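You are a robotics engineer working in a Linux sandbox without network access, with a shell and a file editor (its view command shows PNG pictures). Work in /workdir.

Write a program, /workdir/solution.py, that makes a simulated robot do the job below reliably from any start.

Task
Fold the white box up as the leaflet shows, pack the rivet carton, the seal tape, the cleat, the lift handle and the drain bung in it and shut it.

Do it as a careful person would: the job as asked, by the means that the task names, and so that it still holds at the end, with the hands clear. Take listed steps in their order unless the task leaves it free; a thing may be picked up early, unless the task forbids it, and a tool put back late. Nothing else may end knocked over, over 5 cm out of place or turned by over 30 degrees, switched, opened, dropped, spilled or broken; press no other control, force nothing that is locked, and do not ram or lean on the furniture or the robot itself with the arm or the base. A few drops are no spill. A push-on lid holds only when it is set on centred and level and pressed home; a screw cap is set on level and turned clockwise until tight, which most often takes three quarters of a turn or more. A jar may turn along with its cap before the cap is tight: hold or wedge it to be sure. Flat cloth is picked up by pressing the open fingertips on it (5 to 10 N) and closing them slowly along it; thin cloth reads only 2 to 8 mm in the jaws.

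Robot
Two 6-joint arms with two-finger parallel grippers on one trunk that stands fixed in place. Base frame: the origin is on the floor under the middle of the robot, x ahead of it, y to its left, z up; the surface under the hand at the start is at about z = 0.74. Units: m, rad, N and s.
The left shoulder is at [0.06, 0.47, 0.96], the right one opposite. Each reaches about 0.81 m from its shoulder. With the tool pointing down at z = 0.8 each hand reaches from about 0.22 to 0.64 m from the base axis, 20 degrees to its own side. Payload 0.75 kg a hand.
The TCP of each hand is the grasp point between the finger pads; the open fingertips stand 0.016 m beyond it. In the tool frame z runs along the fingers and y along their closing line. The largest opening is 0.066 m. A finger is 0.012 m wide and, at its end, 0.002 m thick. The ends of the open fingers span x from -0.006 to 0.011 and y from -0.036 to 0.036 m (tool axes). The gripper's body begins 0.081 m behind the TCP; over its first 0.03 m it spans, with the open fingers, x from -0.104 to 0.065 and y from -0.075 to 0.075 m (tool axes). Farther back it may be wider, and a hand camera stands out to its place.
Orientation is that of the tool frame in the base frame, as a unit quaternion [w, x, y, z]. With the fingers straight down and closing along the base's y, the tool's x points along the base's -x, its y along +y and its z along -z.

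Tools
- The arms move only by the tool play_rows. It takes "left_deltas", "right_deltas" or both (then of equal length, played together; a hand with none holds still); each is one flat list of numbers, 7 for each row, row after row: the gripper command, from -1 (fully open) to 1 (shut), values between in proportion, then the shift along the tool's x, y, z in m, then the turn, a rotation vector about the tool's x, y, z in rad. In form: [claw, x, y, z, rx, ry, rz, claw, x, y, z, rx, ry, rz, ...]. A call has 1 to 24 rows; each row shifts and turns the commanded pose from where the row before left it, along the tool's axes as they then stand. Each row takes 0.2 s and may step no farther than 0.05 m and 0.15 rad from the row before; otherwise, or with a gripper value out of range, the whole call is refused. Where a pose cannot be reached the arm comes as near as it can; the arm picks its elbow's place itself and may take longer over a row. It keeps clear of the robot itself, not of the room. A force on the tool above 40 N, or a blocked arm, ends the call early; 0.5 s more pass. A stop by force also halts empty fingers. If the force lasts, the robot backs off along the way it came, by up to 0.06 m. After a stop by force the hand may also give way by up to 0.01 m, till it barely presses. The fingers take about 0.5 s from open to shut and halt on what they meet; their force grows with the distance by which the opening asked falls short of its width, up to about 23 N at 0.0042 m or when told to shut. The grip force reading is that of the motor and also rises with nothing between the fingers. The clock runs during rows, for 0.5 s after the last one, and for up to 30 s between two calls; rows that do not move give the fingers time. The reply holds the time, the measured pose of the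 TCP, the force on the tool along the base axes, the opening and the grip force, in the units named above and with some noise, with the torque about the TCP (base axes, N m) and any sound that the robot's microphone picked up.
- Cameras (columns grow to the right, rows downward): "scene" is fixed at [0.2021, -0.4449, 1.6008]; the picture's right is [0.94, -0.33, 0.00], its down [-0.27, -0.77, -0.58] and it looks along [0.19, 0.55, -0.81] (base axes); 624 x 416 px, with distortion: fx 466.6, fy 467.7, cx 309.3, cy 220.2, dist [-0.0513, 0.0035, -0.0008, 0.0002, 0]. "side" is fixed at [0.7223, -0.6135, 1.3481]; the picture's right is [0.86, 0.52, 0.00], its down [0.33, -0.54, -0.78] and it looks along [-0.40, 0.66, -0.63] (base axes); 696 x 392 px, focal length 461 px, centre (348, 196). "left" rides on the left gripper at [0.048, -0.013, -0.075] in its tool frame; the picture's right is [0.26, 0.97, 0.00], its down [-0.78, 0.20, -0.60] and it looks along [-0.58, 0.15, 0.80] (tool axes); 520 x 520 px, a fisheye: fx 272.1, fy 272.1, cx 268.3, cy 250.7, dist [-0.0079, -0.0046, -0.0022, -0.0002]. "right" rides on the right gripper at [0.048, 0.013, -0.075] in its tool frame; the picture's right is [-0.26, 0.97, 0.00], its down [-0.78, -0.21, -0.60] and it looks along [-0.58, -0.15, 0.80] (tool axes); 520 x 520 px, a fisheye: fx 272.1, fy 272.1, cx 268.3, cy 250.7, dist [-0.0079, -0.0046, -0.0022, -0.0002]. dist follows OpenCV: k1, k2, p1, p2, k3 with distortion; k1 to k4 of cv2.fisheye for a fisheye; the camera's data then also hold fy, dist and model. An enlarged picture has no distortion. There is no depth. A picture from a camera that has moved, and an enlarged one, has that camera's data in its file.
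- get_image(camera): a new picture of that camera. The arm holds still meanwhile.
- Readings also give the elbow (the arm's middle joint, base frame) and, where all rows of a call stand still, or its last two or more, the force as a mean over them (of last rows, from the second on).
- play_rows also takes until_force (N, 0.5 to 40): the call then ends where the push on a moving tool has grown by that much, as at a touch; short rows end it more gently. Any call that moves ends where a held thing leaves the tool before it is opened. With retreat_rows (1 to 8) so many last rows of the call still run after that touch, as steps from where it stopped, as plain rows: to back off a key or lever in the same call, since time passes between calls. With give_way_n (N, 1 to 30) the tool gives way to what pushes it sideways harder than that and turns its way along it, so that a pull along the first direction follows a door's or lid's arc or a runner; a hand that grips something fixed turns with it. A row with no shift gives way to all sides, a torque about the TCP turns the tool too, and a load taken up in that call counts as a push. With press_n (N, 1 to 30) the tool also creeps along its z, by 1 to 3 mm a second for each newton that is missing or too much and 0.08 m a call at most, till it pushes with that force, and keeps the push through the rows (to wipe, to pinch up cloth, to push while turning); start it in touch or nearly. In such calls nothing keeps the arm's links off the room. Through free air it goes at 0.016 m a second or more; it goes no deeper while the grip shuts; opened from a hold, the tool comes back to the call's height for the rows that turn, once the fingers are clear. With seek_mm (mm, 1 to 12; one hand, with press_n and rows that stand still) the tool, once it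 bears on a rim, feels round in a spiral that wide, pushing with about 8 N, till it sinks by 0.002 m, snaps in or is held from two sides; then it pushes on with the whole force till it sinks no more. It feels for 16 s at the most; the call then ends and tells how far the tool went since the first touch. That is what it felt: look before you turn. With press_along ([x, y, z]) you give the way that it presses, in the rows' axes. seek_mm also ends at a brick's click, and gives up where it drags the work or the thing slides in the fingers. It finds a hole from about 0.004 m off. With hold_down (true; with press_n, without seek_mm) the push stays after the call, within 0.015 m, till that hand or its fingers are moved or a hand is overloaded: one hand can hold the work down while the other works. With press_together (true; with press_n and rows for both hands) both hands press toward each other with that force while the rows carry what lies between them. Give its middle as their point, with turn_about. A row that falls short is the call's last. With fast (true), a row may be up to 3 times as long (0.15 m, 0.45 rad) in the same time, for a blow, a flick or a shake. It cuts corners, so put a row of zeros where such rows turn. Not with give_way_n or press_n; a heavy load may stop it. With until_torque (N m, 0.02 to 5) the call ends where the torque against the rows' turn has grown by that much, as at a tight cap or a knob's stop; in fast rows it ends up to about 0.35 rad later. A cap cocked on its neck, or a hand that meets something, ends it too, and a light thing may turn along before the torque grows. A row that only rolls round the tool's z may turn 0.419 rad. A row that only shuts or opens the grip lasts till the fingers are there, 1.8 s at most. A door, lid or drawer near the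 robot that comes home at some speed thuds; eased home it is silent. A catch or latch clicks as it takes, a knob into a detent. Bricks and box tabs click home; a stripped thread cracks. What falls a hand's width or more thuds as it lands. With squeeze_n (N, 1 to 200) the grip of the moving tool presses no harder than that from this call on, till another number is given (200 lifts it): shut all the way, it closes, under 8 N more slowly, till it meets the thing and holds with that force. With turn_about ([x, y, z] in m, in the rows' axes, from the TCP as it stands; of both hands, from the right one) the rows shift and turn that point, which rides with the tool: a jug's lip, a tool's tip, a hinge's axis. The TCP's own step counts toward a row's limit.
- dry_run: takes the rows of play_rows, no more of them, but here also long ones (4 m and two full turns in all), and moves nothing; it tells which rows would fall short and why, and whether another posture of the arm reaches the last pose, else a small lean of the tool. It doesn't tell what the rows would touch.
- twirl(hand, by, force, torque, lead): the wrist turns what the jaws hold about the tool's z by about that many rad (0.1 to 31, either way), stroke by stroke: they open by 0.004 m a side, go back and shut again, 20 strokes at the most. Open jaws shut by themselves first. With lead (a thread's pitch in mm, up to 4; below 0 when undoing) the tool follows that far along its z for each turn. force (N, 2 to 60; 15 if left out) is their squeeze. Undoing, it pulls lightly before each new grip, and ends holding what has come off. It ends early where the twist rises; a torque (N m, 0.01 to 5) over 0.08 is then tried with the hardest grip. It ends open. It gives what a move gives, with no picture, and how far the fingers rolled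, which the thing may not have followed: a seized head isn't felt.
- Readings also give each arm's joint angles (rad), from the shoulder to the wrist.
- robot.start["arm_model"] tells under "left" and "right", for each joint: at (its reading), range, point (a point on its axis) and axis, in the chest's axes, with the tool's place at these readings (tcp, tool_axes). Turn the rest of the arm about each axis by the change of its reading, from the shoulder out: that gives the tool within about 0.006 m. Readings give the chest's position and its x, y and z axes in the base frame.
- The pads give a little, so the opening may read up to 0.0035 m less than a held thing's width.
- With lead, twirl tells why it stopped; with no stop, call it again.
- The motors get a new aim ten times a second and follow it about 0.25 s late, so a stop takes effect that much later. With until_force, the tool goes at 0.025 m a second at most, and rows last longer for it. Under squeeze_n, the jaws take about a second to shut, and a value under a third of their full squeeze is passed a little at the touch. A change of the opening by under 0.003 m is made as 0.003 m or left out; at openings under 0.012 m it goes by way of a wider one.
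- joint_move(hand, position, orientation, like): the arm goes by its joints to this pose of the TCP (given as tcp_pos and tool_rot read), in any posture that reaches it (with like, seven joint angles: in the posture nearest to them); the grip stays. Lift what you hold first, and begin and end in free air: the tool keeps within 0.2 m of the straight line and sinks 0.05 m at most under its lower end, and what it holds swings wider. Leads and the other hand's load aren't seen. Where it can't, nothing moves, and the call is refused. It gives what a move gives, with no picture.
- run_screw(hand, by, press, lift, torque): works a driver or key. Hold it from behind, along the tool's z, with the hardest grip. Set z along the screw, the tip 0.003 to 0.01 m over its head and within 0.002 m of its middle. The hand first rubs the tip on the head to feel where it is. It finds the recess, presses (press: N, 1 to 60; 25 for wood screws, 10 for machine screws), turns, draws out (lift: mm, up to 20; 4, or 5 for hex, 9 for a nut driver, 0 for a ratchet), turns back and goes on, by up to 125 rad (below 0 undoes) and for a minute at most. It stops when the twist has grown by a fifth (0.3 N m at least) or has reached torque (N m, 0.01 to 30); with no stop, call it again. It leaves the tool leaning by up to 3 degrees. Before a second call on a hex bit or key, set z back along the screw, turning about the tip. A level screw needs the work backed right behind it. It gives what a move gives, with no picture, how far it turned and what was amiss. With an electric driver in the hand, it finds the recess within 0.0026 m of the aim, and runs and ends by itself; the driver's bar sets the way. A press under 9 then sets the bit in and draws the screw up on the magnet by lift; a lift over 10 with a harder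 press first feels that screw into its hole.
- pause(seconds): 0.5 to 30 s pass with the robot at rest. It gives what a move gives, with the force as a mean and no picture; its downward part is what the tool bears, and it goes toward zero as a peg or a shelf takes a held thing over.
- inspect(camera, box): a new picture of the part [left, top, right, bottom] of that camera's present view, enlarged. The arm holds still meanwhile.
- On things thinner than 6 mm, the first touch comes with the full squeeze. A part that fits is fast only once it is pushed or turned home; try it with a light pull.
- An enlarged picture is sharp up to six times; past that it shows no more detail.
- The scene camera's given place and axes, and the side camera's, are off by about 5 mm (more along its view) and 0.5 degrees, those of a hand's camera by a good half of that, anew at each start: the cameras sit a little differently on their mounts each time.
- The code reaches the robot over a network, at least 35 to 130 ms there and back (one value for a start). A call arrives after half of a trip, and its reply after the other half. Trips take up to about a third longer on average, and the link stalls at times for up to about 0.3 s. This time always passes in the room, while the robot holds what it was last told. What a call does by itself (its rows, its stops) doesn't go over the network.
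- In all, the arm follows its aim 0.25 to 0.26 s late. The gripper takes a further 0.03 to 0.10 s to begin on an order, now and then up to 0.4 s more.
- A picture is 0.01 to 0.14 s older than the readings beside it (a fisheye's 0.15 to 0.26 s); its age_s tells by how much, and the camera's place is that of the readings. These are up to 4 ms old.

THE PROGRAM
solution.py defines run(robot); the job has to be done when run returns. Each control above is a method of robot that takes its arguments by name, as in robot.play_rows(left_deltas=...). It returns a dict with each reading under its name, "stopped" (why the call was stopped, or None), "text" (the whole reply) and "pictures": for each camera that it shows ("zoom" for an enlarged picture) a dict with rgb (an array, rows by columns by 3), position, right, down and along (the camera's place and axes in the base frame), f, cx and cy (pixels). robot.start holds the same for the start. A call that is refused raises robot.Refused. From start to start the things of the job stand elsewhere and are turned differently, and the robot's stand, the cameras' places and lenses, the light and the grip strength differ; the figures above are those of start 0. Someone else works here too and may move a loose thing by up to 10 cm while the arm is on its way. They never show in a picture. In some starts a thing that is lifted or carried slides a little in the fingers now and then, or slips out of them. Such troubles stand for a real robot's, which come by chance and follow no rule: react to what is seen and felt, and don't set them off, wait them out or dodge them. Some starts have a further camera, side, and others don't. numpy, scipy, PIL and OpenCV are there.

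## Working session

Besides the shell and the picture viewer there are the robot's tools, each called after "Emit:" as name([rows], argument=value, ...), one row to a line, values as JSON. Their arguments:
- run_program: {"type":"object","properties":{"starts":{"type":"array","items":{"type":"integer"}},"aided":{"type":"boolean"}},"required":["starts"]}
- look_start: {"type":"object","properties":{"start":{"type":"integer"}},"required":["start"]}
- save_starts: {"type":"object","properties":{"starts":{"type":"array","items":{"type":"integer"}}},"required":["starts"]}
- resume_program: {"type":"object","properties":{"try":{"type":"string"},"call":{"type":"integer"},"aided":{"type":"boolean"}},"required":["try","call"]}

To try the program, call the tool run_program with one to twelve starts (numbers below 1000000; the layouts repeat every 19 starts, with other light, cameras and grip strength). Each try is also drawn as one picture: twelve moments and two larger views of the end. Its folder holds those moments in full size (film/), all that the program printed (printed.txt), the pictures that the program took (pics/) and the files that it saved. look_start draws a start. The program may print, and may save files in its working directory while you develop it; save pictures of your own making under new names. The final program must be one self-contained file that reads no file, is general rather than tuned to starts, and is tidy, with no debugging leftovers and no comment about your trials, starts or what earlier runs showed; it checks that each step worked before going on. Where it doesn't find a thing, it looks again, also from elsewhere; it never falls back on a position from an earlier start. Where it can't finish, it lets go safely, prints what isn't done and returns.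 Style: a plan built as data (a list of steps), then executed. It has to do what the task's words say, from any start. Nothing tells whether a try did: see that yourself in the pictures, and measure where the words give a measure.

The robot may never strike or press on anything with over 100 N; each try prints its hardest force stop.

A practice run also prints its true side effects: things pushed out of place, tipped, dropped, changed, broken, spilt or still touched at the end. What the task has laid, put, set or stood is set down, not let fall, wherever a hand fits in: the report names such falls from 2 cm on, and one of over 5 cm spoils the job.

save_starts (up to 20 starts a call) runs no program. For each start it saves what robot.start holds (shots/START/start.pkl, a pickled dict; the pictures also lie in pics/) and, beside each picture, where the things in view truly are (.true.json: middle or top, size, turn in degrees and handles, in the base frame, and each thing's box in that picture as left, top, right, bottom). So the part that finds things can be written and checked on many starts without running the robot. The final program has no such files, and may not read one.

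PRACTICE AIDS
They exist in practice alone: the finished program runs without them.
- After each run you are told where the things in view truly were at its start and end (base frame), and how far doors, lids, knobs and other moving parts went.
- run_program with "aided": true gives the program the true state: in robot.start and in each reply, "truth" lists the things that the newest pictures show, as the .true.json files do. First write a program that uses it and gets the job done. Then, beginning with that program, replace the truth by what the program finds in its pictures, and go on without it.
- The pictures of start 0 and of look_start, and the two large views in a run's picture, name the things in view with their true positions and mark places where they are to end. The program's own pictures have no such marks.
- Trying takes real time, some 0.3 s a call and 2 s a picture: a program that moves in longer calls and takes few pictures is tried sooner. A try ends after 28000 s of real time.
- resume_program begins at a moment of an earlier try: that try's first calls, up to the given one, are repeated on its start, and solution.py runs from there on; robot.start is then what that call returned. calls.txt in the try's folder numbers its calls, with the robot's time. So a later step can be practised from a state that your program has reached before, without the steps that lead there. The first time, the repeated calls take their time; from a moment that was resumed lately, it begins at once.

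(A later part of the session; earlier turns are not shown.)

View /workdir/pics/a.png

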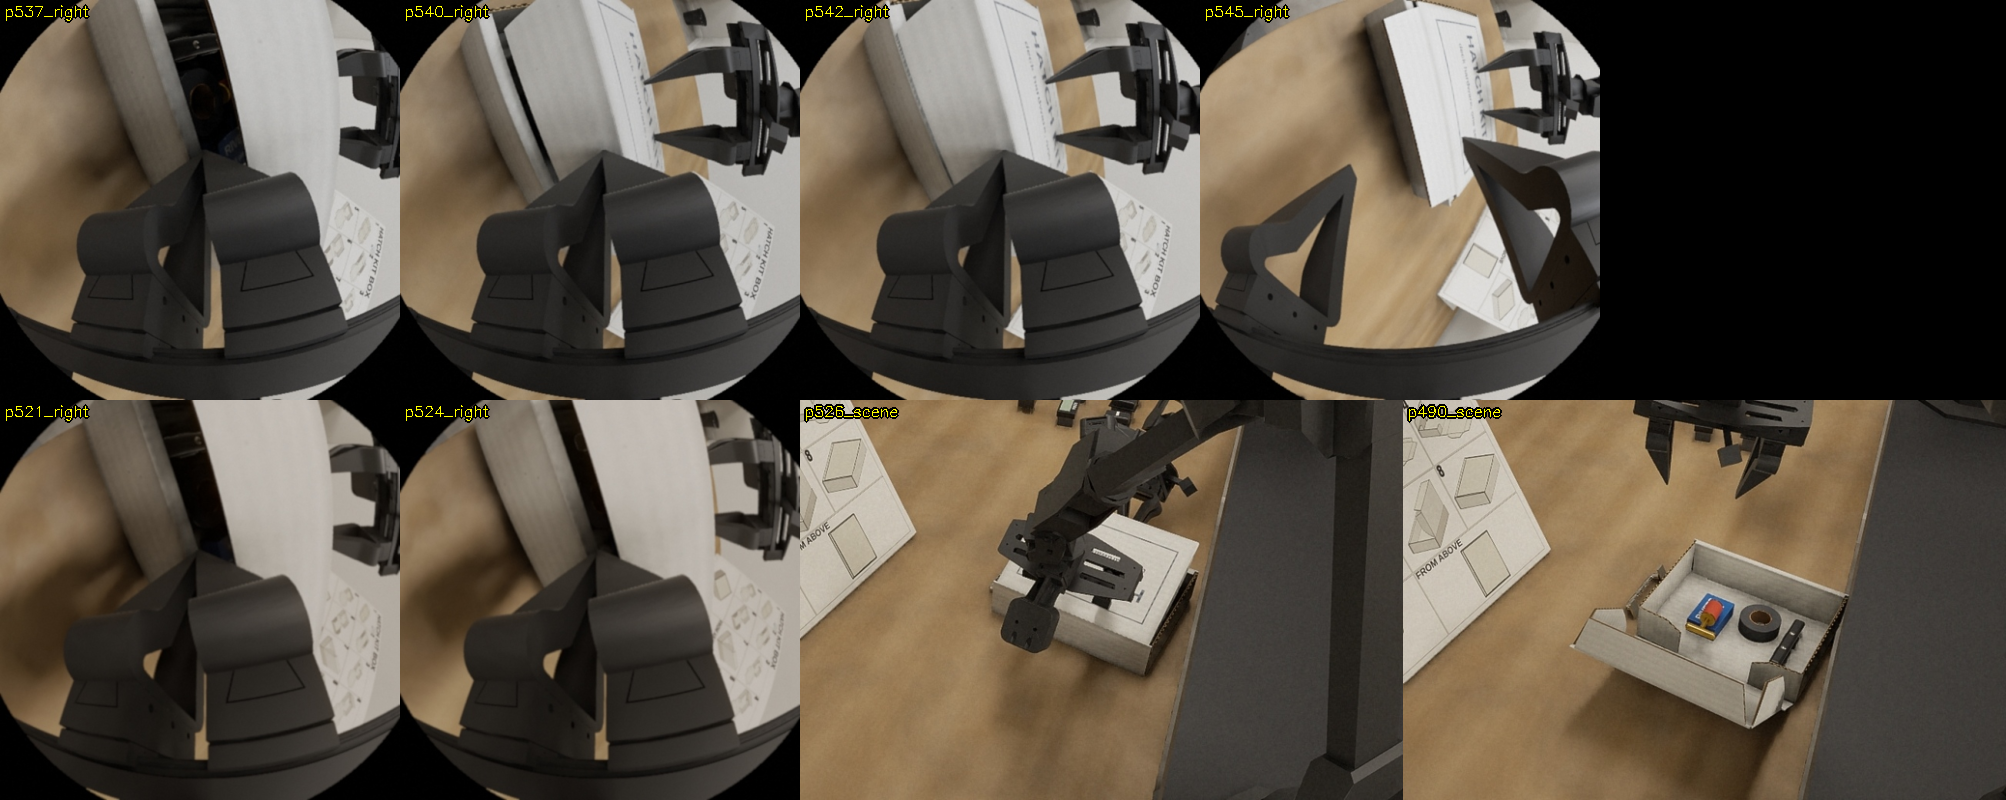

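```bash
cd /workdir; bash dev/p.sh 068_start1 425 | grep "plan" | head -3; python3 dev/poses.py 446 452 068_start1 | head -8 | cut -c1-150; python3 dev/mont.py 3 420 runs/068_start1/p4{37,51}_* ; sed -n '9,31p;61,76p' dev/devtools.py
```

```text
plan right (0, 8, -18) False
plan right (0, 24, 0) True
plan right (0, -24, 0) True
/068_start1 451:302,91,-13
068_start14
class Spy:
    def __init__(s, robot): s._r, s.start, s.Refused, s.n, s.log, s.rig = robot, robot.start, robot.Refused, 0, [], None
    def __getattr__(s, name):
        def call(**kw):
            r = getattr(s._r, name)(**kw); s.n += 1
            if name == 'play_rows':
                g = s.rig
                s.log.append(dict(kind='move', n=s.n, hands=[h for h in HANDS if h + '_deltas' in kw], r={k: v for k, v in r.items() if k not in ('pictures', 'truth')},
                    aims={h: g.aims[h].copy() for h in HANDS}, slide=dict(g.slide), trim=dict(g.trim), goal={h: dict(vars(g.goal[h])) for h in HANDS}))
                odd = [l for l in r['text'].split('\n') if not l.startswith(('time', 'left_', 'right_', 'chest', 'left joints', 'right joints', 'stops so far'))]
                if odd or r['stopped']: print('  !! call', s.n, odd, r['stopped'])
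            s.truth = r.get('truth')
            return r
        return call
_look = Rig.look
def look_logged(self, name, at=None, radius=None):
    v = _look(self, name, at, radius)
    v.n = self.robot.n; cv2.imwrite(f'p{v.n:03d}_{name}.jpg', v.rgb[:, :, ::-1], [1, 97])
    self.robot.log.append(dict(kind='pic', n=self.robot.n, name=name, q=v.q, t=v.t.copy(), given=v.given, f=v.f, c=v.c, model=v.model, dist=v.dist, truth=self.robot.truth,
        tips={h: self.tip(h) for h in HANDS}, gaps={h: self.gap(h) for h in HANDS}, box=(JOB.box.t.copy(), JOB.box.angles.copy()) if getattr(JOB, 'box', None) else None))
    return v
Rig.look = look_logged
JOB = None
def run(robot):
    global JOB
    spy = Spy(robot)
    if STATE:
        spy.n, d = pickle.loads(zlib.decompress(base64.b64decode(STATE))); JOB = unplain(d); JOB.rig.robot = spy
    else: JOB = Job(spy)
    spy.rig = JOB.rig
    try: experiment(JOB)
    except Exception: print(*[l for l in traceback.format_exc().split("\n") if "~~" not in l and "^^" not in l][-8:], sep="\n")
    pickle.dump(spy.log, open('log.pkl', 'wb')); snap('end')
def show(tag, *hands):
    rig = JOB.rig
    print(rig.robot.n, tag, *[f"| {h[0]} {JOB.local(h)} e{(rig.tip(h)[:3,3]-rig.goal[h].p)@rz(JOB.box.yaw)*1000} F{np.array(rig.reply.get(h+'_mean force',rig.reply[h+'_ft_force']))@rz(JOB.box.yaw)} g{rig.gap(h)*1000:.1f}" for h in hands or HANDS])
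def peek(u=0, v=0, r=0.2, cams=('scene',), w=20):
    for c in cams: JOB.rig.look(c, JOB.box.t[:3, 3] + rz(JOB.box.yaw) @ [u, v, w] / 1000, r) if r else JOB.rig.look(c)
    print('    pic', JOB.rig.robot.n, truth_line())
```

View /workdir/pics/a.png

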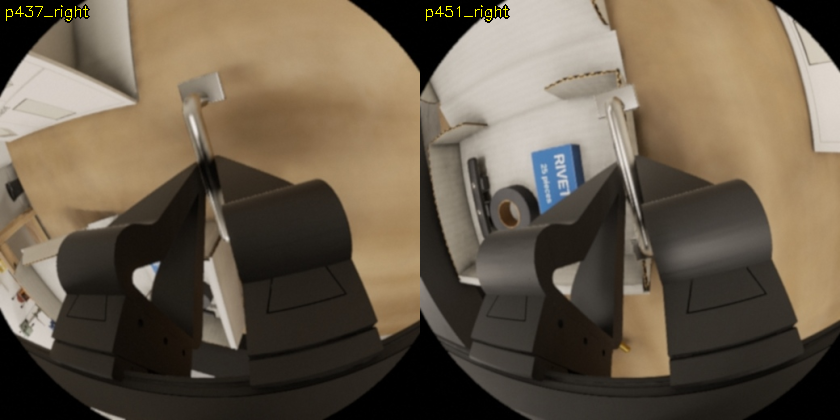

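```bash
cd /workdir; python3 - <<'E'
exec(open('/workdir/dev/ed.py').read())
put('moves','''
def flap_push(box, lid, flap, clear=0):
    """The fingertips on the outside of the flap."""
    up, v = polar(142.9, -lid) + polar(22, -lid - flap) + polar(5.5 + clear, 90 - lid - flap)
    return from_front(box, 76.5 + v, 47 + up)

def flap_pinch(box, angles, clear=0, skew=16):
    """One fingertip leads the flap over on to the lid, while the other comes in behind the lid."""
    path = []
    for angle in angles:
        along, across = polar(31, 180 - angle - skew) + polar(1.5 + clear, 270 - angle - skew)
        gap = across + along * np.tan(np.radians(skew)) + np.interp(angle, [70, 100], [12, 2])
        path.append(grip(box.copy({"flap": 180 - skew}), "flap", 0, 268.5 + along, 90, 1, gap, gap / 2 - across))
    return path
''')
cut('moves','wall_stop')
ed('moves','def flap_push(','''def from_front(box, v, z):
    """The open hand leaning towards the box's front."""
    return at(box, (0, v, z), lean(50, 90), 270, 50)


def flap_push(''','CARRY = 0.066','CARRY = 0.085')
put('job','''
    def fold_flap(self):
        """Turn the flap up by its faces."""
        rig = self.rig

        def path(box, count):
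            return flap_turn(box, np.linspace(box.lid_angles, (35, 0, 118), count))

        if self.box["flap"] < 55:
            self.make_room(lambda box: [{"right": wall_grip(box), "left": [backed(path(box, 1)[0], 0.04, 0.05)] + path(box, 4)}])
            self.hold_tray()
            self.go("left", backed(path(self.box, 1)[0], 0.04, 0.05))
            self.watch("left", loose={"back": (15, 65)})
            self.take("left", path(self.box, 1)[0], 0.05)
            rig.move(rest=12, left=path(self.box, 9))
            rig.move(left=flap_turn(self.box, np.linspace((35, 0, 118), (42, 0, 66), 5)))
            self.box["flap"] = 66
            self.let_go("left", 0.03)
            self.watch("left", loose={"back": (10, 80), "flap": (0, 110)})
        require(self.box["flap"] > 50, "the flap does not stay up")

    def crease_flap(self):
        """Pinch the flap down on the lid; it springs back to square."""
        rig = self.rig

        def path(box, count):
            return flap_pinch(box, [box["flap"]], 8) + flap_pinch(box, np.linspace(box["flap"], 162, count))

        if self.box["flap"] < 86:
            self.make_room(lambda box: [{"right": wall_grip(box), "left": [backed(path(box, 1)[0], 0.03)] + path(box, 3)}])
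            self.hold_tray()
            self.go("left", backed(path(self.box, 1)[0], 0.03))
            self.watch("left", loose={"back": (15, 65)})
            rig.move(left=path(self.box, 1)[0])
            rig.settle("left", 0.002, tries=2)
            show("at", "left"), peek(0, 220, 0.1, ["scene", "side"], w=130)
            rig.move(speed=0.04, left=path(self.box, 9)[:5])
            show("mid", "left"), peek(0, 220, 0.1, ["scene", "side"], w=130)
            rig.move(speed=0.04, rest=14, left=path(self.box, 9)[5:] + [path(self.box, 9)[-1].but(gap=0)])
            show("pinched", "left"), peek(0, 220, 0.1, ["scene", "side"], w=130)
            rig.move(speed=0.07, left=flap_pinch(self.box, (145, 125, 105, 85), 5))
            self.box["flap"] = 93
            self.let_go("left", 0.05, 0.05)
            self.watch("left", loose={"back": (15, 65), "flap": (50, 110)})
        self.leave_tray()
        require(self.box["flap"] >= 86, "the flap does not stay square")
''')
put('job','''
    def shut_lid(self):
        """Raise the back wall, fold the lid down with the wings inside, tuck the flap in and press the lid home."""
        rig = self.rig
        rig.ground.mark(self.loose_things())
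        self.make_room(lambda box: [{"left": lid_raise(box)[::3], "right": from_front(box, -100, 42)},
                                    {"left": [lid_push(box, a, 60) for a in (58, 84)],
                                     "right": [flap_push(box, a, 112) for a in (58, 76)]}])
        self.go("right", from_front(self.box, -100, 42), 0.08)
        self.go("left", lid_raise(self.box)[0])
        self.watch(*HANDS, loose={"back": (15, 70)})
        box = self.box
        rig.move(right=[from_front(box, v, 42) for v in (-100, -82)])
        self.box = box.copy({"back": 50, "lid": 38})
        rig.move(speed=0.08, left=lid_raise(box))
        show("raised"), peek(cams=["scene", "side"])
        rig.move(speed=0.04, left=[lid_push(box, a, 60, 1) for a in np.linspace(max(box["lid"], 30), 58, 4)])
        _, v, z = self.local("left")
        lid = np.degrees(np.arctan2(76.5 - v, z - 50.6)) + 2
        show(f"lid {lid:.0f}"), peek(cams=["scene", "side"])
        require(lid > 50, "the wings did not go in")
        rig.move(speed=0.06, right=[from_front(box, -95, 55), flap_push(box, lid, box["flap"], 15), flap_push(box, lid, 112)])
        show("tuck"), peek(r=0, cams=["right"])
        rig.move(speed=0.03, left=[lid_push(box, a, 60, 3) for a in (66, 75)],
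                 right=[flap_push(box, 67, 112), flap_push(box, 75, 110)])
        show("entry"), peek(r=0, cams=["right"])
        rig.move(speed=0.03, left=lid_push(box, 84, 60, 5), right=from_front(box, -72, 63))
        show("in"), peek(r=0, cams=["right"])
        require(self.local("left")[2] < 66, "the flap did not go in")
        rig.move(right=from_front(box, -150, 80))
        rig.move(speed=0.04, rest=3, left=lid_push(box, 90, 60, 20))
        show("down", "left"), peek(r=0, cams=["right"])
        self.box = box.copy({"back": 88, "lid": 92, "flap": 88})
        self.lift("left", by=0.12)
        rig.wait(3)
        self.pictures(HANDS, 0.1)
''')
ed('job','''    ("fold the flap", Job.fold_flap, (), LID),
''','''    ("fold the flap", Job.fold_flap, (), LID),
    ("crease the flap", Job.crease_flap, (), LID),
''')
E
cat > dev/x1.py <<'E'
def experiment(j):
    j.crease_flap(); snap('creased'); j.shut_lid(); j.park()
E
python3 dev/mk.py x1 068_start5 512
```

```text
(no output)
```

Emit:
resume_program(try="068_start5", call=512, aided=true)

```text
start 5: the program ran to its end; ended at 1010 s after 31 calls; force stops 0; side effects: none; picture: runs/069_start5/film.png
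truly, at the start (base frame, m): white box middle [0.388, 0.142, 0.741], turned -21.0 degrees; rivet carton middle [0.361, -0.146, 0.75], turned 108.0 degrees; white box inside top [0.389, 0.144, 0.743], turned -21.0 degrees; seal tape middle [0.649, -0.194, 0.749], turned -98.0 degrees; cleat middle [0.51, -0.297, 0.749], turned 33.0 degrees; lift handle middle [0.499, -0.057, 0.75], turned 178.0 degrees; drain bung middle [0.538, -0.183, 0.75], turned 31.0 degrees; white box front wall middle [0.352, 0.048, 0.741], turned to -0.0 degrees (shut 90.0, open 0.0); white box wall top middle [0.342, 0.022, 0.741], turned to -0.0 degrees (shut 90.0, open 0.0); white box inner wall middle [0.333, -0.004, 0.741], turned to -0.0 degrees (shut 90.0, open 0.0); white box left front ear middle [0.234, 0.091, 0.741], turned to -0.0 degrees (shut 90.0, open 0.0); white box left side middle [0.27, 0.187, 0.741], turned to 0.0 degrees (shut 90.0, open 0.0); white box right front ear middle [0.47, 0.002, 0.741], turned to -0.0 degrees (shut 90.0, open 0.0); white box right side middle [0.506, 0.098, 0.741], turned to 0.0 degrees (shut 90.0, open 0.0); white box back wall middle [0.424, 0.237, 0.741], turned to -0.0 degrees (shut 90.0, open 0.0); white box left back ear middle [0.305, 0.281, 0.741], turned to 0.0 degrees (shut 90.0, open 0.0)
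truly, at the end (base frame, m): white box middle [0.365, 0.086, 0.741], turned -27.0 degrees; rivet carton middle [0.396, 0.078, 0.753], turned 66.0 degrees; white box inside top [0.366, 0.088, 0.743], turned -27.0 degrees; seal tape middle [0.337, 0.076, 0.752], turned -41.0 degrees; cleat middle [0.309, 0.113, 0.752], turned 65.0 degrees; lift handle middle [0.427, 0.056, 0.753], turned -115.0 degrees; drain bung middle [0.361, 0.126, 0.753], turned 65.0 degrees; white box wall top middle [0.332, 0.021, 0.791], turned to 82.4 degrees (shut 90.0, open 0.0); white box left front ear middle [0.267, 0.053, 0.766], turned to 89.6 degrees (shut 90.0, open 0.0); white box inner wall middle [0.334, 0.024, 0.767], turned to 96.7 degrees (shut 90.0, open 0.0); white box front wall middle [0.33, 0.018, 0.766], turned to 89.5 degrees (shut 90.0, open 0.0); white box lid flap middle [0.462, 0.278, 0.887], turned to 65.8 degrees (shut 90.0, open 0.0); white box left side middle [0.274, 0.132, 0.766], turned to 89.4 degrees (shut 90.0, open 0.0); white box right front ear middle [0.396, -0.012, 0.766], turned to 89.6 degrees (shut 90.0, open 0.0); white box lid middle [0.44, 0.236, 0.821], turned to 0.4 degrees (shut 90.0, open 0.0); white box left back ear middle [0.332, 0.187, 0.766], turned to 86.4 degrees (shut 90.0, open 0.0)
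truly, parts that move: white box front wall turns from 90 (shut) to 0 (open) degrees: -0 at the start, -3.6 to 90.5 on the way, 89.5 at the end; white box wall top turns from 90 (shut) to 0 (open) degrees: -0 at the start, -0.1 to 97.5 on the way, 82.4 at the end; white box inner wall turns from 90 (shut) to 0 (open) degrees: -0 at the start, -0 to 109.8 on the way, 96.7 at the end; white box left front ear turns from 90 (shut) to 0 (open) degrees: -0 at the start, -26.9 to 152.9 on the way, 89.6 at the end; white box left side turns from 90 (shut) to 0 (open) degrees: 0 at the start, 0 to 147.9 on the way, 89.4 at the end; white box right front ear turns from 90 (shut) to 0 (open) degrees: -0 at the start, -26.9 to 152.1 on the way, 89.6 at the end; white box right side turns from 90 (shut) to 0 (open) degrees: 0 at the start, 0 to 147.8 on the way, 89.9 at the end; white box back wall turns from 90 (shut) to 0 (open) degrees: -0 at the start, -1.1 to 40.2 on the way, 38.7 at the end
```

```bash
cd /workdir; bash dev/p.sh 069; python3 dev/mont.py 3 400 $(ls runs/069*/p5*side* | tail -6)
```

```text
seen 518 131/252 off[3 -1]-1 back=39 far=90 ffe=90 front=90 inner=97 nbe=86 near=89 nfe=90 top=82
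seen 527 326/513 back~38 off[2 -2]-0 flap=66
529 at | l [0.3 234.6 135.1] e[0.3 -1. -0.5] F[-3.7 -2.6 1.1] g37.1
pic 531 off[2 -2]-0 fw=95
532 mid | l [0.2 212.2 126. ] e[0.2 1.6 0.2] F[4.7 2.9 -1.9] g34.2
pic 534 off[2 -2]-0
535 pinched | l [-1. 200.6 104.3] e[-1. 0.4 -0.6] F[-3.2 -1.3 2. ] g0.0
pic 537 off[2 -2]-0
seen 542 345/523 back~41 flap~66 off[3 -3]-0 flap=66
File "solution.py", line 2153, in experiment
j.crease_flap(); snap('creased'); j.shut_lid(); j.park()
File "solution.py", line 1884, in crease_flap
require(self.box["flap"] >= 86, "the flap does not stay square")
File "solution.py", line 921, in require
raise Trouble(otherwise)
<run_path>.Trouble: the flap does not stay square

== 543 end
```

View /workdir/pics/a.png

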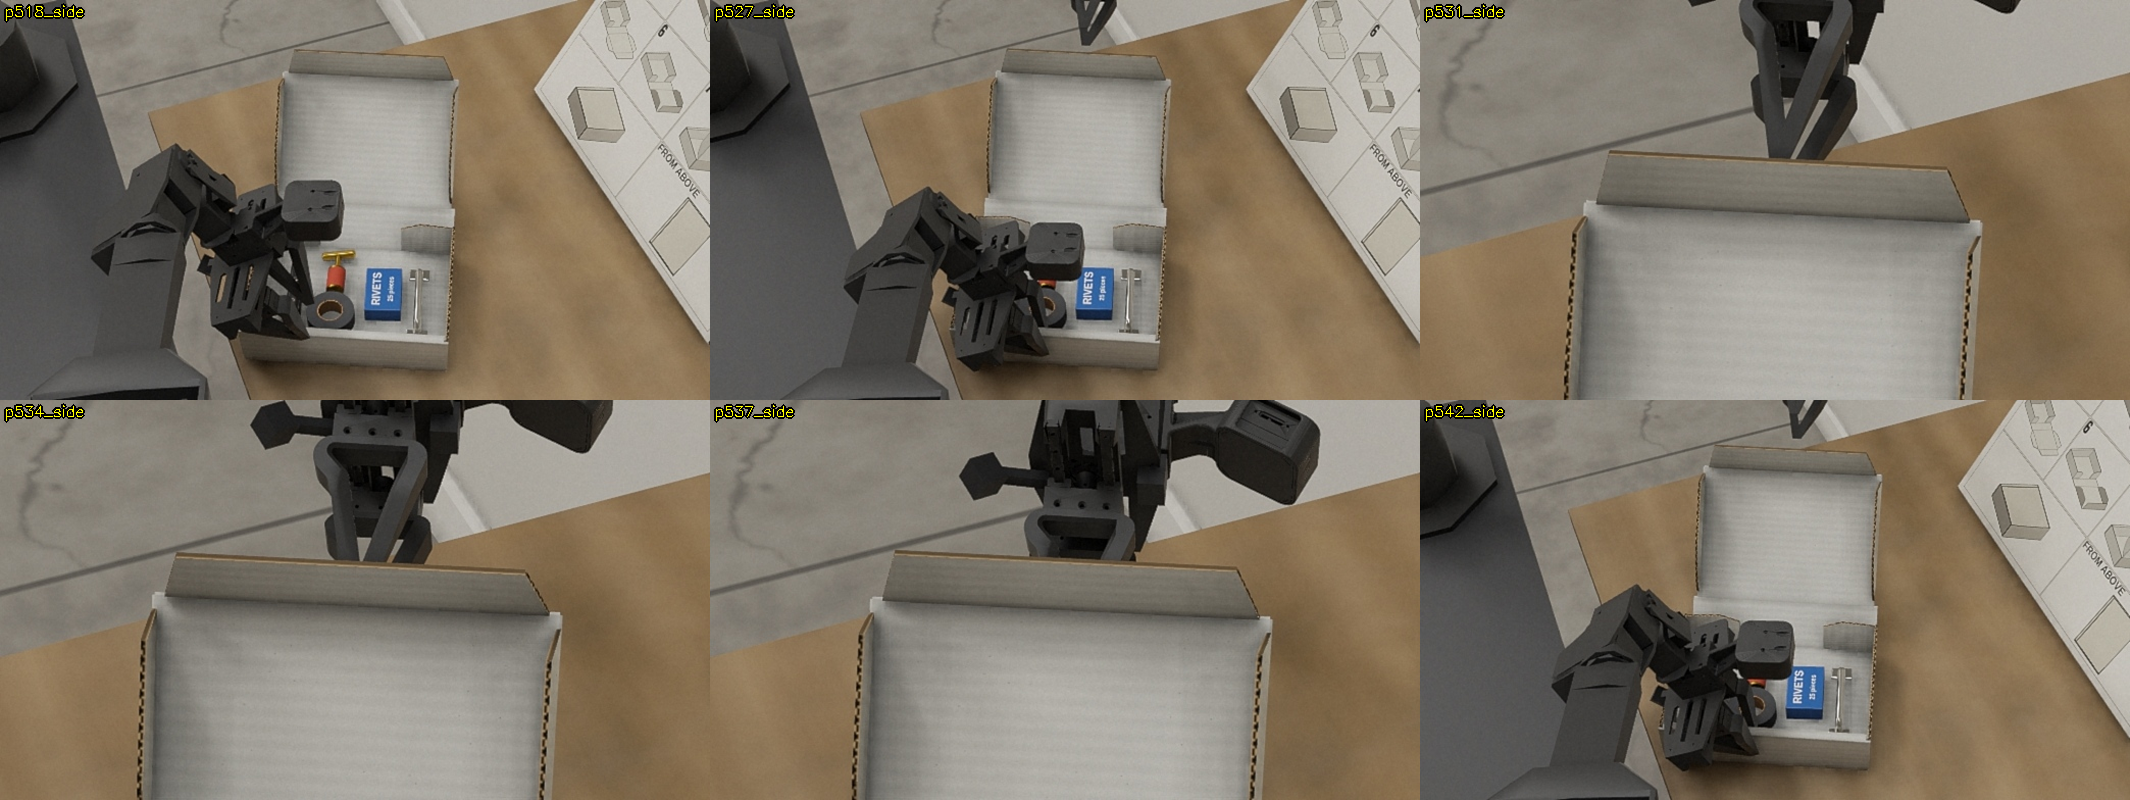

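```bash
cd /workdir; python3 - <<'E'
exec(open('/workdir/dev/ed.py').read())
put('moves','''
def flap_pinch(box, steps, beyond=10):
    """Like wing_pinch, for the flap; the fingertips reach beyond its edge."""
    path = []
    for angle, skew in steps:
        along, across = polar(41.5, 180 - angle - skew)
        gap = across + 2 + (along + beyond) * np.tan(np.radians(skew))
        path.append(grip(box.copy({"flap": 180 - skew, "back": max(box["back"], skew + 12)}), "flap",
                         0, 268.5 + along + beyond, 90, 1, gap, gap / 2 - across - 1))
    return path
''')
put('job','''
    def crease_flap(self):
        """Pinch the flap down on the lid; it springs back to square."""
        rig = self.rig

        def path(box):
            entry = flap_pinch(box, [(box["flap"], 24)], 6)[0].but(gap=OPEN)
            return [backed(entry, 0.04), entry] + flap_pinch(box, ((66, 33), (80, 28), (95, 22), (116, 14), (135, 8), (165, 0)))

        if self.box["flap"] < 86:
            self.make_room(lambda box: [{"right": wall_grip(box), "left": path(box)[::2]}])
            self.hold_tray()
            self.go("left", path(self.box)[0])
            self.watch("left", loose={"back": (15, 65)})
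            rig.move(left=path(self.box)[0])
            rig.settle("left", 0.002, tries=2)
            rig.move(speed=0.05, left=path(self.box)[1:3])
            show("at", "left"), peek(0, 220, 0.1, ["scene", "side"], w=130)
            rig.move(speed=0.05, left=path(self.box)[3:6])
            show("mid", "left"), peek(0, 220, 0.1, ["scene", "side"], w=130)
            rig.move(speed=0.05, rest=14, left=path(self.box)[6:])
            show("pinched", "left"), peek(0, 220, 0.1, ["scene", "side"], w=130)
            rig.move(speed=0.07, left=flap_pinch(self.box, ((135, 8), (116, 14), (88, 22)), 6))
            self.box["flap"] = 93
            self.let_go("left", OPEN, 0.06)
            self.watch("left", loose={"back": (15, 65), "flap": (50, 110)})
        self.leave_tray()
        require(self.box["flap"] >= 86, "the flap does not stay square")
''')
E
python3 dev/mk.py x1 068_start5 512
```

```text
(no output)
```

Emit:
resume_program(try="068_start5", call=512, aided=true)

```text
start 5: the program ran to its end; ended at 1084 s after 74 calls; force stops 0; side effects: none; picture: runs/070_start5/film.png
truly, at the start (base frame, m): white box middle [0.388, 0.142, 0.741], turned -21.0 degrees; rivet carton middle [0.361, -0.146, 0.75], turned 108.0 degrees; white box inside top [0.389, 0.144, 0.743], turned -21.0 degrees; seal tape middle [0.649, -0.194, 0.749], turned -98.0 degrees; cleat middle [0.51, -0.297, 0.749], turned 33.0 degrees; lift handle middle [0.499, -0.057, 0.75], turned 178.0 degrees; drain bung middle [0.538, -0.183, 0.75], turned 31.0 degrees; white box front wall middle [0.352, 0.048, 0.741], turned to -0.0 degrees (shut 90.0, open 0.0); white box wall top middle [0.342, 0.022, 0.741], turned to -0.0 degrees (shut 90.0, open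 0.0); white box inner wall middle [0.333, -0.004, 0.741], turned to -0.0 degrees (shut 90.0, open 0.0); white box left front ear middle [0.234, 0.091, 0.741], turned to -0.0 degrees (shut 90.0, open 0.0); white box left side middle [0.27, 0.187, 0.741], turned to 0.0 degrees (shut 90.0, open 0.0); white box right front ear middle [0.47, 0.002, 0.741], turned to -0.0 degrees (shut 90.0, open 0.0); white box right side middle [0.506, 0.098, 0.741], turned to 0.0 degrees (shut 90.0, open 0.0); white box back wall middle [0.424, 0.237, 0.741], turned to -0.0 degrees (shut 90.0, open 0.0); white box left back ear middle [0.305, 0.281, 0.741], turned to 0.0 degrees (shut 90.0, open 0.0)
truly, at the end (base frame, m): white box middle [0.387, 0.071, 0.741], turned -13.0 degrees; rivet carton middle [0.42, 0.07, 0.753], turned 80.0 degrees; white box inside top [0.388, 0.073, 0.743], turned -13.0 degrees; seal tape middle [0.361, 0.05, 0.752], turned -27.0 degrees; cleat middle [0.326, 0.083, 0.752], turned 80.0 degrees; lift handle middle [0.455, 0.056, 0.753], turned -102.0 degrees; drain bung middle [0.375, 0.106, 0.753], turned 79.0 degrees; lamp rocker middle [0.42, -0.38, 0.759], turned -87.0 degrees; lamp rocker middle [0.42, -0.436, 0.759], turned -94.0 degrees; lamp rocker middle [0.42, -0.492, 0.759], turned -88.0 degrees; white box left lid wing middle [0.31, 0.161, 0.848], turned to 94.6 degrees (shut 90.0, open 0.0); horn rocker middle [0.42, -0.548, 0.759], turned -92.0 degrees; white box lid flap middle [0.399, 0.122, 0.912], turned to 93.5 degrees (shut 90.0, open 0.0); voltmeter middle [0.505, -0.395, 0.754], turned -86.0 degrees; white box lid middle [0.407, 0.158, 0.849], turned to 52.8 degrees (shut 90.0, open 0.0); power outlet barrel middle [0.505, -0.47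, 0.76], turned -90.0 degrees
truly, parts that move: white box front wall turns from 90 (shut) to 0 (open) degrees: -0 at the start, -0 to 89.6 on the way, 89.5 at the end; white box wall top turns from 90 (shut) to 0 (open) degrees: -0 at the start, -0 to 82.9 on the way, 82.5 at the end; white box inner wall turns from 90 (shut) to 0 (open) degrees: -0 at the start, -0 to 97.6 on the way, 96.6 at the end; white box left front ear turns from 90 (shut) to 0 (open) degrees: -0 at the start, -0 to 89.6 on the way, 89.6 at the end; white box left side turns from 90 (shut) to 0 (open) degrees: 0 at the start, 0 to 89.5 on the way, 89.5 at the end; white box right front ear turns from 90 (shut) to 0 (open) degrees: -0 at the start, -0 to -0 on the way, -0 at the end; white box right side turns from 90 (shut) to 0 (open) degrees: 0 at the start, 0 to 90 on the way, 89.9 at the end; white box back wall turns from 90 (shut) to 0 (open) degrees: -0 at the start, -0 to 90.5 on the way, 63.1 at the end
```

```bash
cd /workdir; bash dev/p.sh 070
```

```text
seen 518 136/262 off[3 -2]-1 back=39 far=90 fbe=86 front=90 inner=97 nbe=86 near=89 nfe=90 nw=95 top=82
seen 527 340/523 back~39 off[3 -2]-0 flap=66 fw=95
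529 at | l [-0.4 190.9 147.7] e[-0.4 -2.2 -0.8] F[5.3 2.6 -3.3] g54.2
pic 531 off[3 -2]-0
532 mid | l [0.3 199. 119.3] e[0.3 10.4 3.1] F[2.5 5.2 0.5] g44.7
pic 534 off[3 -2]-0 flap=95 lid=-4
!! call 535 LEFT l9
536 pinched | l [-1.6 180.2 93.8] e[-1.6 -4. -0.4] F[3.2 0.4 -3. ] g12.4
pic 538 off[3 -3]1 flap=164
seen 543 323/519 back~38 flap~92 off[2 0]0 flap=94
== 544 creased
place -11 > 5 [390. 74. -11.] ['11 right joints@0', '6 right joints@0']
seen 554 358/565 off[1 -2]-0
seen 561 289/565 back~37 off[1 -1]-0
563 raised | l [2.9 67. 106.8] e[2.9 5.8 0. ] F[-3.4 3. 2.4] g50.0 | r [-0.3 -77.8 47.7] e[-0.3 4.2 5.7] F[-1. -5.2 2.7] g49.5
pic 565 off[2 3]-0 back=90 fbe=90 lid=18
566 lid 57 | l [3.7 32.3 82.1] e[3.7 5.9 -1.6] F[-4.5 4.7 2.7] g50.0 | r [-0.3 -77.8 47.7] e[-0.3 4.2 5.7] F[-0.8 -4.2 4. ] g49.5
pic 568 off[2 3]-0 lid=58
569 tuck | l [3. 28.9 82.7] e[3. 2.5 -0.9] F[-3.2 4.5 3.9] g50.2 | r [0.6 -52.5 109.1] e[0.6 -0.1 3.7] F[-1.8 -7.5 2.6] g49.6
pic 570 off[0 -1]-0 flap=110
571 entry | l [3.1 22.1 68.8] e[3.1 2.8 -0.3] F[-4.3 4.7 5.4] g50.0 | r [1. -63.2 64.8] e[1. 1.9 3.2] F[0.4 -1.3 0.5] g49.6
pic 572 off[0 -1]-0 flap=117 lid=74 nbe=90
573 in | l [3.2 20.2 58.7] e[3.2 2.9 -2.1] F[-0.5 1.8 4. ] g50.0 | r [2.8 -69. 67.3] e[2.8 3. 4.3] F[1.9 3.7 -2.8] g49.6
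pic 574 off[0 -1]-0 flap=94 lid=86
576 down | l [1.7 19.9 52.8] e[1.7 3.4 -2.2] F[-3.9 3.4 21.4] g50.0
pic 577 off[0 -1]-0 lid=92
== 586 end
```

```bash
cd /workdir; grep -h "click" runs/054_start0/out.txt runs/055_start11/out.txt | cut -c1-140; W=130 bash dev/p.sh 055_start11 | tail -9; W=130 bash dev/p.sh 054_start0 | tail -8;  python3 dev/mont.py 4 400 runs/070*/p57[7]* runs/070*/p58[0-3]* $(ls runs/055_start11/film/* | tail -3)
```

```text
  !! call 311 ['heard: click, click'] None
  !! call 348 ['heard: click, click'] None
649 tuck | l [2. 21.2 78.8] e[2. -0.6 3.4] F[-4.8 2.7 4.2] g49.3 | r [3.9 -60.3 76.6] e[3.9 -4. -1.4] F[-0.7 -6.2 2.7] g0.0
pic 650 off[-1 -10]-0 back=84 flap=110 lid=69
651 in | l [2.5 15.9 68.5] e[2.5 -1.9 4.9] F[-3.6 2.7 5.3] g49.3 | r [4. -66.6 59.8] e[4. -3. -2.2] F[0.6 0.4 -0.3] g0.0
pic 652 off[-1 -9]-0 lid=79
654 down | l [0.1 15.4 52.2] e[0.1 -1.1 -2.8] F[-3.1 0.8 19.1] g49.7 | r [-0.4 -151.8 75.7] e[-0.4 -1.8 -4.3] F[2. 4.3 -2.9] g60.5
pic 655 off[-2 -8]-0 back=88 flap=84 lid=95
== 661 shut the lid
== 664 take the hands away
== 664 end
566 in | l [0.6 18.2 63.9] e[0.6 0.4 0.3] F[-3.8 3. 3.7] g49.8 | r [4.2 -67.6 59.3] e[4.2 -1.5 0.3] F[2. 1.5 -2.5] g0.0
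pic 567 off[0 -3]-1 flap=92 lid=84
569 down | l [-0.9 17. 52. ] e[-0.9 0.5 -3. ] F[-3. 2.9 21.2] g49.8 | r [1.1 -149.8 81.1] e[1.1 0.2 1.1] F[2.2 3.9 -2.7] g59.7
pic 570 off[0 -3]-1 back=90 flap=87 lid=93
pic 573 off[0 -3]-1
== 573 shut the lid
== 575 take the hands away
== 575 end
```

View /workdir/pics/a.png

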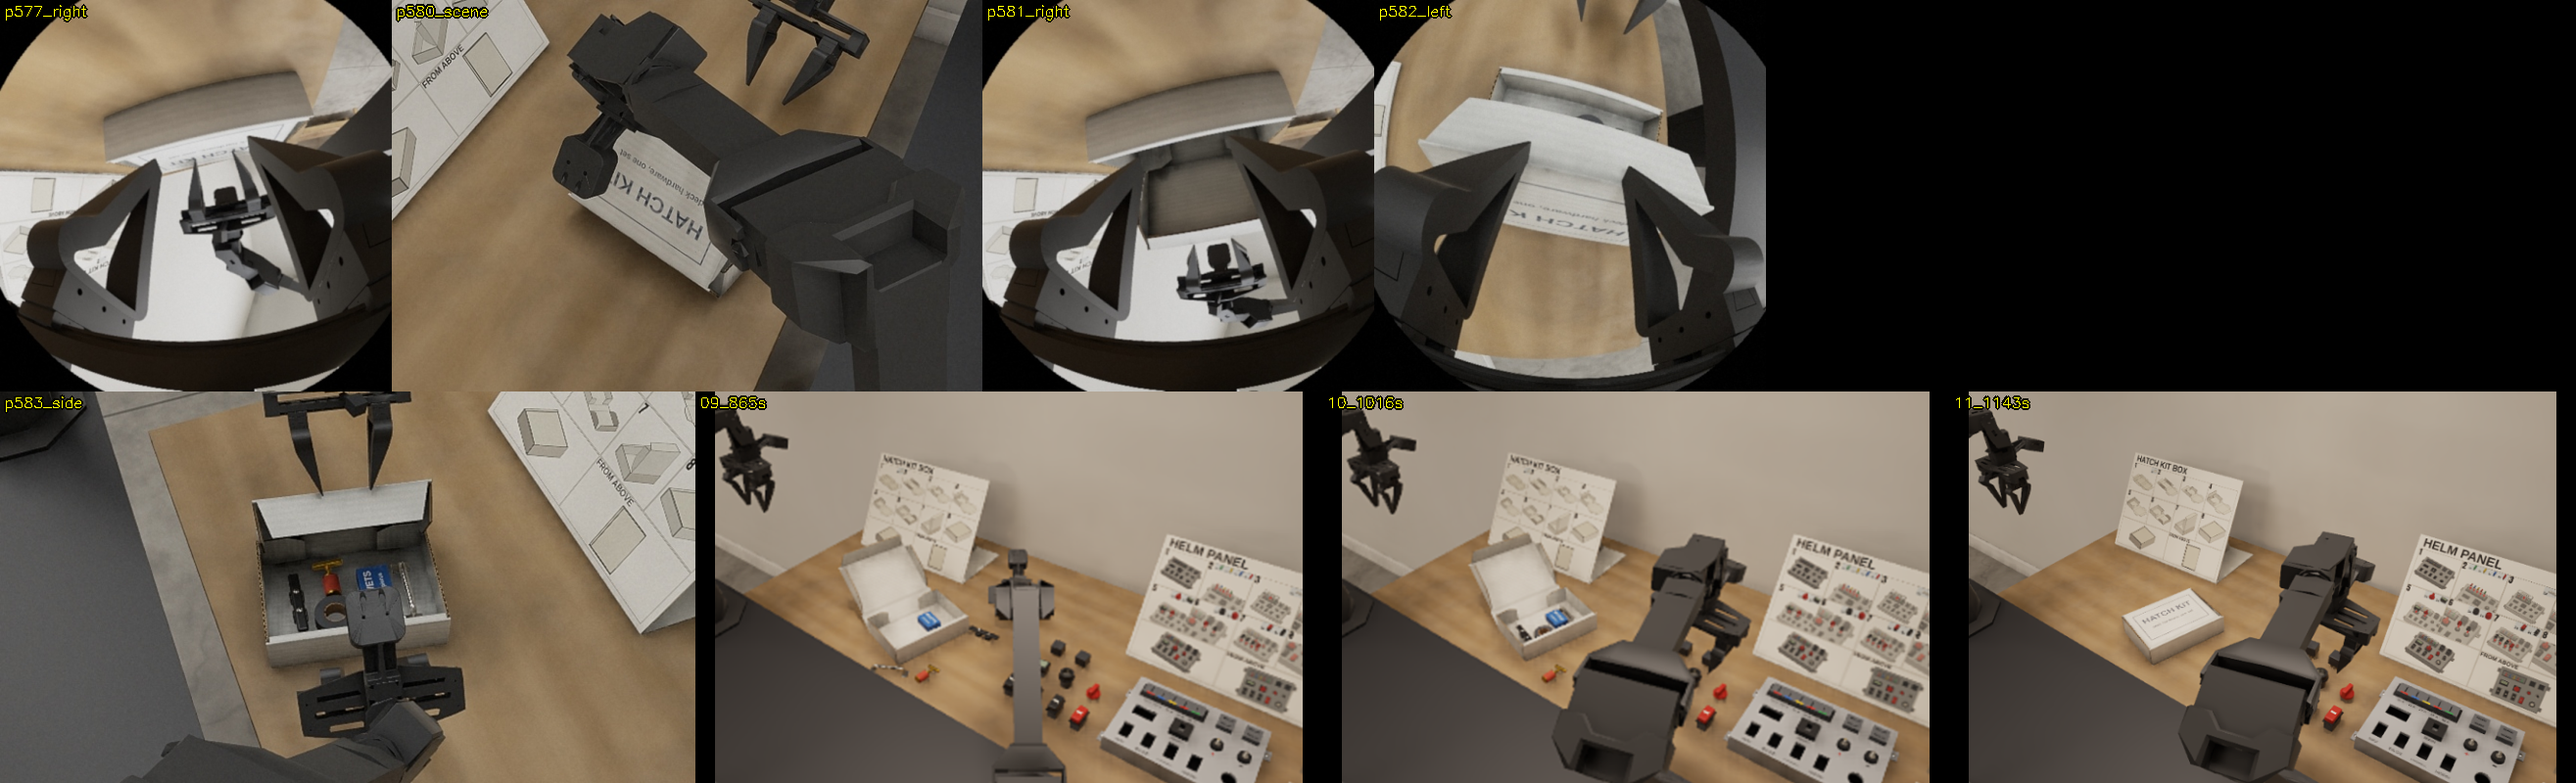

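```bash
cd /workdir; python3 - <<'E'
exec(open('/workdir/dev/ed.py').read())
cut('moves','flap_pinch'); cut('job','crease_flap')
ed('job','''    ("crease the flap", Job.crease_flap, (), LID),
''','','''        require(self.box["flap"] > 50, "the flap does not stay up")''','''        self.leave_tray()
        require(self.box["flap"] > 50, "the flap does not stay up")''','''        """Turn the flap up by its faces."""''','''        """Turn the flap up by its faces. It stays short of square: its spring is what holds the lid shut."""''')
ed('moves','polar(22, -lid - flap)','polar(28, -lid - flap)')
E
cat > dev/x1.py <<'E'
def experiment(j):
    j.shut_lid(); j.park()
E
python3 dev/mk.py x1 068_start5 512
```

```text
(no output)
```

Emit:
resume_program(try="068_start5", call=512, aided=true)

```text
start 5: the program ran to its end; ended at 1016 s after 29 calls; force stops 0; side effects: kit box roll is still touched; kit box lid is still touched; kit box flap is still touched; picture: runs/071_start5/film.png
truly, at the start (base frame, m): white box middle [0.388, 0.142, 0.741], turned -21.0 degrees; rivet carton middle [0.361, -0.146, 0.75], turned 108.0 degrees; white box inside top [0.389, 0.144, 0.743], turned -21.0 degrees; seal tape middle [0.649, -0.194, 0.749], turned -98.0 degrees; cleat middle [0.51, -0.297, 0.749], turned 33.0 degrees; lift handle middle [0.499, -0.057, 0.75], turned 178.0 degrees; drain bung middle [0.538, -0.183, 0.75], turned 31.0 degrees; white box front wall middle [0.352, 0.048, 0.741], turned to -0.0 degrees (shut 90.0, open 0.0); white box wall top middle [0.342, 0.022, 0.741], turned to -0.0 degrees (shut 90.0, open 0.0); white box inner wall middle [0.333, -0.004, 0.741], turned to -0.0 degrees (shut 90.0, open 0.0);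 white box left front ear middle [0.234, 0.091, 0.741], turned to -0.0 degrees (shut 90.0, open 0.0); white box left side middle [0.27, 0.187, 0.741], turned to 0.0 degrees (shut 90.0, open 0.0); white box right front ear middle [0.47, 0.002, 0.741], turned to -0.0 degrees (shut 90.0, open 0.0); white box right side middle [0.506, 0.098, 0.741], turned to 0.0 degrees (shut 90.0, open 0.0); white box back wall middle [0.424, 0.237, 0.741], turned to -0.0 degrees (shut 90.0, open 0.0); white box left back ear middle [0.305, 0.281, 0.741], turned to 0.0 degrees (shut 90.0, open 0.0)
truly, at the end (base frame, m): white box middle [0.388, 0.062, 0.741], turned -14.0 degrees; rivet carton middle [0.42, 0.059, 0.753], turned 78.0 degrees; white box inside top [0.388, 0.063, 0.743], turned -14.0 degrees; seal tape middle [0.362, 0.042, 0.752], turned -29.0 degrees; cleat middle [0.326, 0.075, 0.752], turned 77.0 degrees; lift handle middle [0.455, 0.045, 0.753], turned -103.0 degrees; drain bung middle [0.377, 0.099, 0.753], turned 79.0 degrees; white box wall top middle [0.37, -0.01, 0.791], turned to 82.6 degrees (shut 90.0, open 0.0); white box lid flap middle [0.374, 0.004, 0.824], turned to 102.7 degrees (shut 90.0, open 0.0); white box lid middle [0.39, 0.071, 0.817], turned to 67.5 degrees (shut 90.0, open 0.0); white box inner wall middle [0.371, -0.006, 0.767], turned to 96.5 degrees (shut 90.0, open 0.0); white box front wall middle [0.37, -0.013, 0.766], turned to 89.4 degrees (shut 90.0, open 0.0); white box back wall middle [0.406, 0.136, 0.766], turned to 90.5 degrees (shut 90.0, open 0.0); white box right back ear middle [0.477, 0.115, 0.766], turned to 90.1 degrees (shut 90.0, open 0.0); white box right lid wing middle [0.48, 0.039, 0.801], turned to 94.9 degrees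 (shut 90.0, open 0.0); white box left back ear middle [0.333, 0.15, 0.766], turned to 90.1 degrees (shut 90.0, open 0.0)
truly, parts that move: white box front wall turns from 90 (shut) to 0 (open) degrees: -0 at the start, -0 to 89.5 on the way, 89.4 at the end; white box wall top turns from 90 (shut) to 0 (open) degrees: -0 at the start, -0 to 82.6 on the way, 82.6 at the end; white box inner wall turns from 90 (shut) to 0 (open) degrees: -0 at the start, -0 to 96.8 on the way, 96.5 at the end; white box left front ear turns from 90 (shut) to 0 (open) degrees: -0 at the start, -0 to -0 on the way, -0 at the end; white box left side turns from 90 (shut) to 0 (open) degrees: 0 at the start, 0 to 89.8 on the way, 89.8 at the end; white box right front ear turns from 90 (shut) to 0 (open) degrees: -0 at the start, -0 to -0 on the way, -0 at the end; white box right side turns from 90 (shut) to 0 (open) degrees: 0 at the start, 0 to 90 on the way, 90 at the end; white box back wall turns from 90 (shut) to 0 (open) degrees: -0 at the start, -0 to 90.5 on the way, 90.5 at the end
```

```bash
cd /workdir; bash dev/p.sh 071
```

```text
place -10 > 5 [390. 74. -11.] ['11 right joints@0', '6 right joints@0']
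seen 521 374/582 off[1 -3]-0 back=39 fbe=86 front=90 inner=97 nbe=86 near=90 nw=95 top=82
seen 528 337/633 back~37 off[1 0]-0 far=90 flap=66 fw=95
530 raised | l [3.1 66.2 106.9] e[3.1 5. 0.1] F[-4.2 4.8 1.5] g50.0 | r [0.5 -80.9 43.2] e[0.5 1.1 1.2] F[-1.9 -6.1 1.8] g50.5
pic 532 off[1 1]-0 back=90 fbe=90 lid=17
533 lid 57 | l [3.1 31.4 82.4] e[3.1 5. -1.3] F[-3.6 4.6 3.1] g50.0 | r [0.6 -81. 43.1] e[0.6 1. 1.1] F[-2.1 -5.6 2. ] g50.5
pic 535 off[1 1]-0 lid=57
536 tuck | l [5. 29.7 87. ] e[5. 3.2 3.3] F[-3.2 5.4 9.4] g50.3 | r [3.9 -58.7 94.3] e[3.9 -4.8 -4.5] F[-0.1 -7.6 1.1] g50.5
pic 537 off[3 -4]-0 flap=104 lid=52
538 entry | l [4.9 21.7 73.8] e[4.9 2.4 4.7] F[-4.8 5.7 11.4] g50.0 | r [3.6 -65.6 55.3] e[3.6 -1.1 -0.3] F[0.9 -2.5 2.6] g50.3
pic 539 off[3 -4]-0 lid=68 nbe=90
540 in | l [6.7 17. 74.1] e[6.7 -0.2 13.4] F[-6.1 6.7 19.8] g50.7 | r [2.7 -73.8 57.2] e[2.7 -1.8 -5.8] F[2.6 6.5 -9.6] g50.8
pic 541 off[4 -9]-1
File "solution.py", line 2117, in experiment
j.shut_lid(); j.park()
File "solution.py", line 1956, in shut_lid
require(self.local("left")[2] < 66, "the flap did not go in")
File "solution.py", line 921, in require
raise Trouble(otherwise)
<run_path>.Trouble: the flap did not go in

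== 541 end
```

```bash
cd /workdir; python3 dev/mont.py 3 520 runs/071*/p53[79]* runs/071*/p541*
```

```text
(no output)
```

View /workdir/pics/a.png

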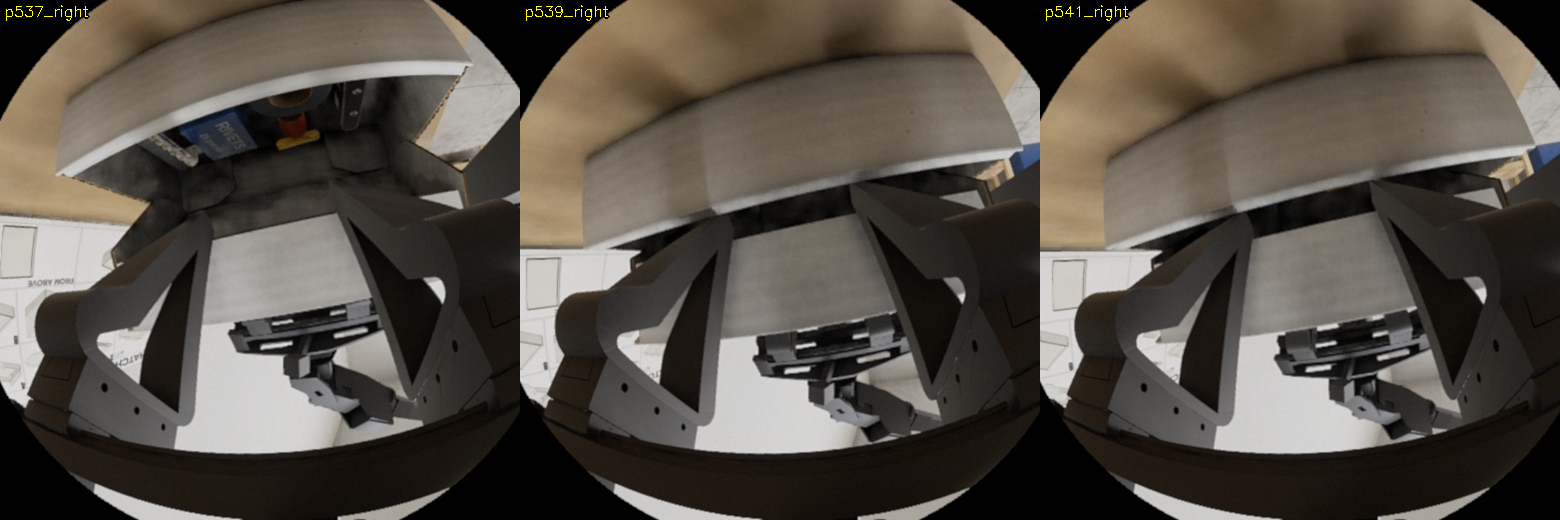

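```bash
cd /workdir; python3 - <<'E'
exec(open('/workdir/dev/ed.py').read())
put('moves','''
def flap_push(box, lid, flap, clear=0):
    """The fingertips on the outside of the flap."""
    up, v = polar(142.9, -lid) + polar(21, -lid - flap) + polar(3 + clear, 90 - lid - flap)
    return from_front(box, 76.5 + v, 50.6 + up)
''')
ed('job','''        rig.move(speed=0.06, right=[from_front(box, -95, 55), flap_push(box, lid, box["flap"], 15), flap_push(box, lid, 112)])
''','''        rig.move(right=[from_front(box, -100, z) for z in (55, 120)] + [flap_push(box, lid, box["flap"], 10)])
        rig.settle("right", 0.002, tries=2)
        show("ready"), peek(r=0, cams=["right"])
        rig.move(speed=0.04, left=rig.goal["left"].but(push=-3 * UP),
                 right=[flap_push(box, lid, a) for a in np.linspace(box["flap"], 118, 5)])
''','''right=[flap_push(box, 67, 112), flap_push(box, 75, 110)]''','''right=[flap_push(box, 66, 118), flap_push(box, 74, 114)]''','[lid_push(box, a, 60, 3) for a in (66, 75)]','[lid_push(box, a, 60, 5) for a in (66, 75)]',
'from_front(box, -72, 63)','from_front(box, -69, 62)')
E
python3 dev/mk.py x1 068_start5 512
```

```text
(no output)
```

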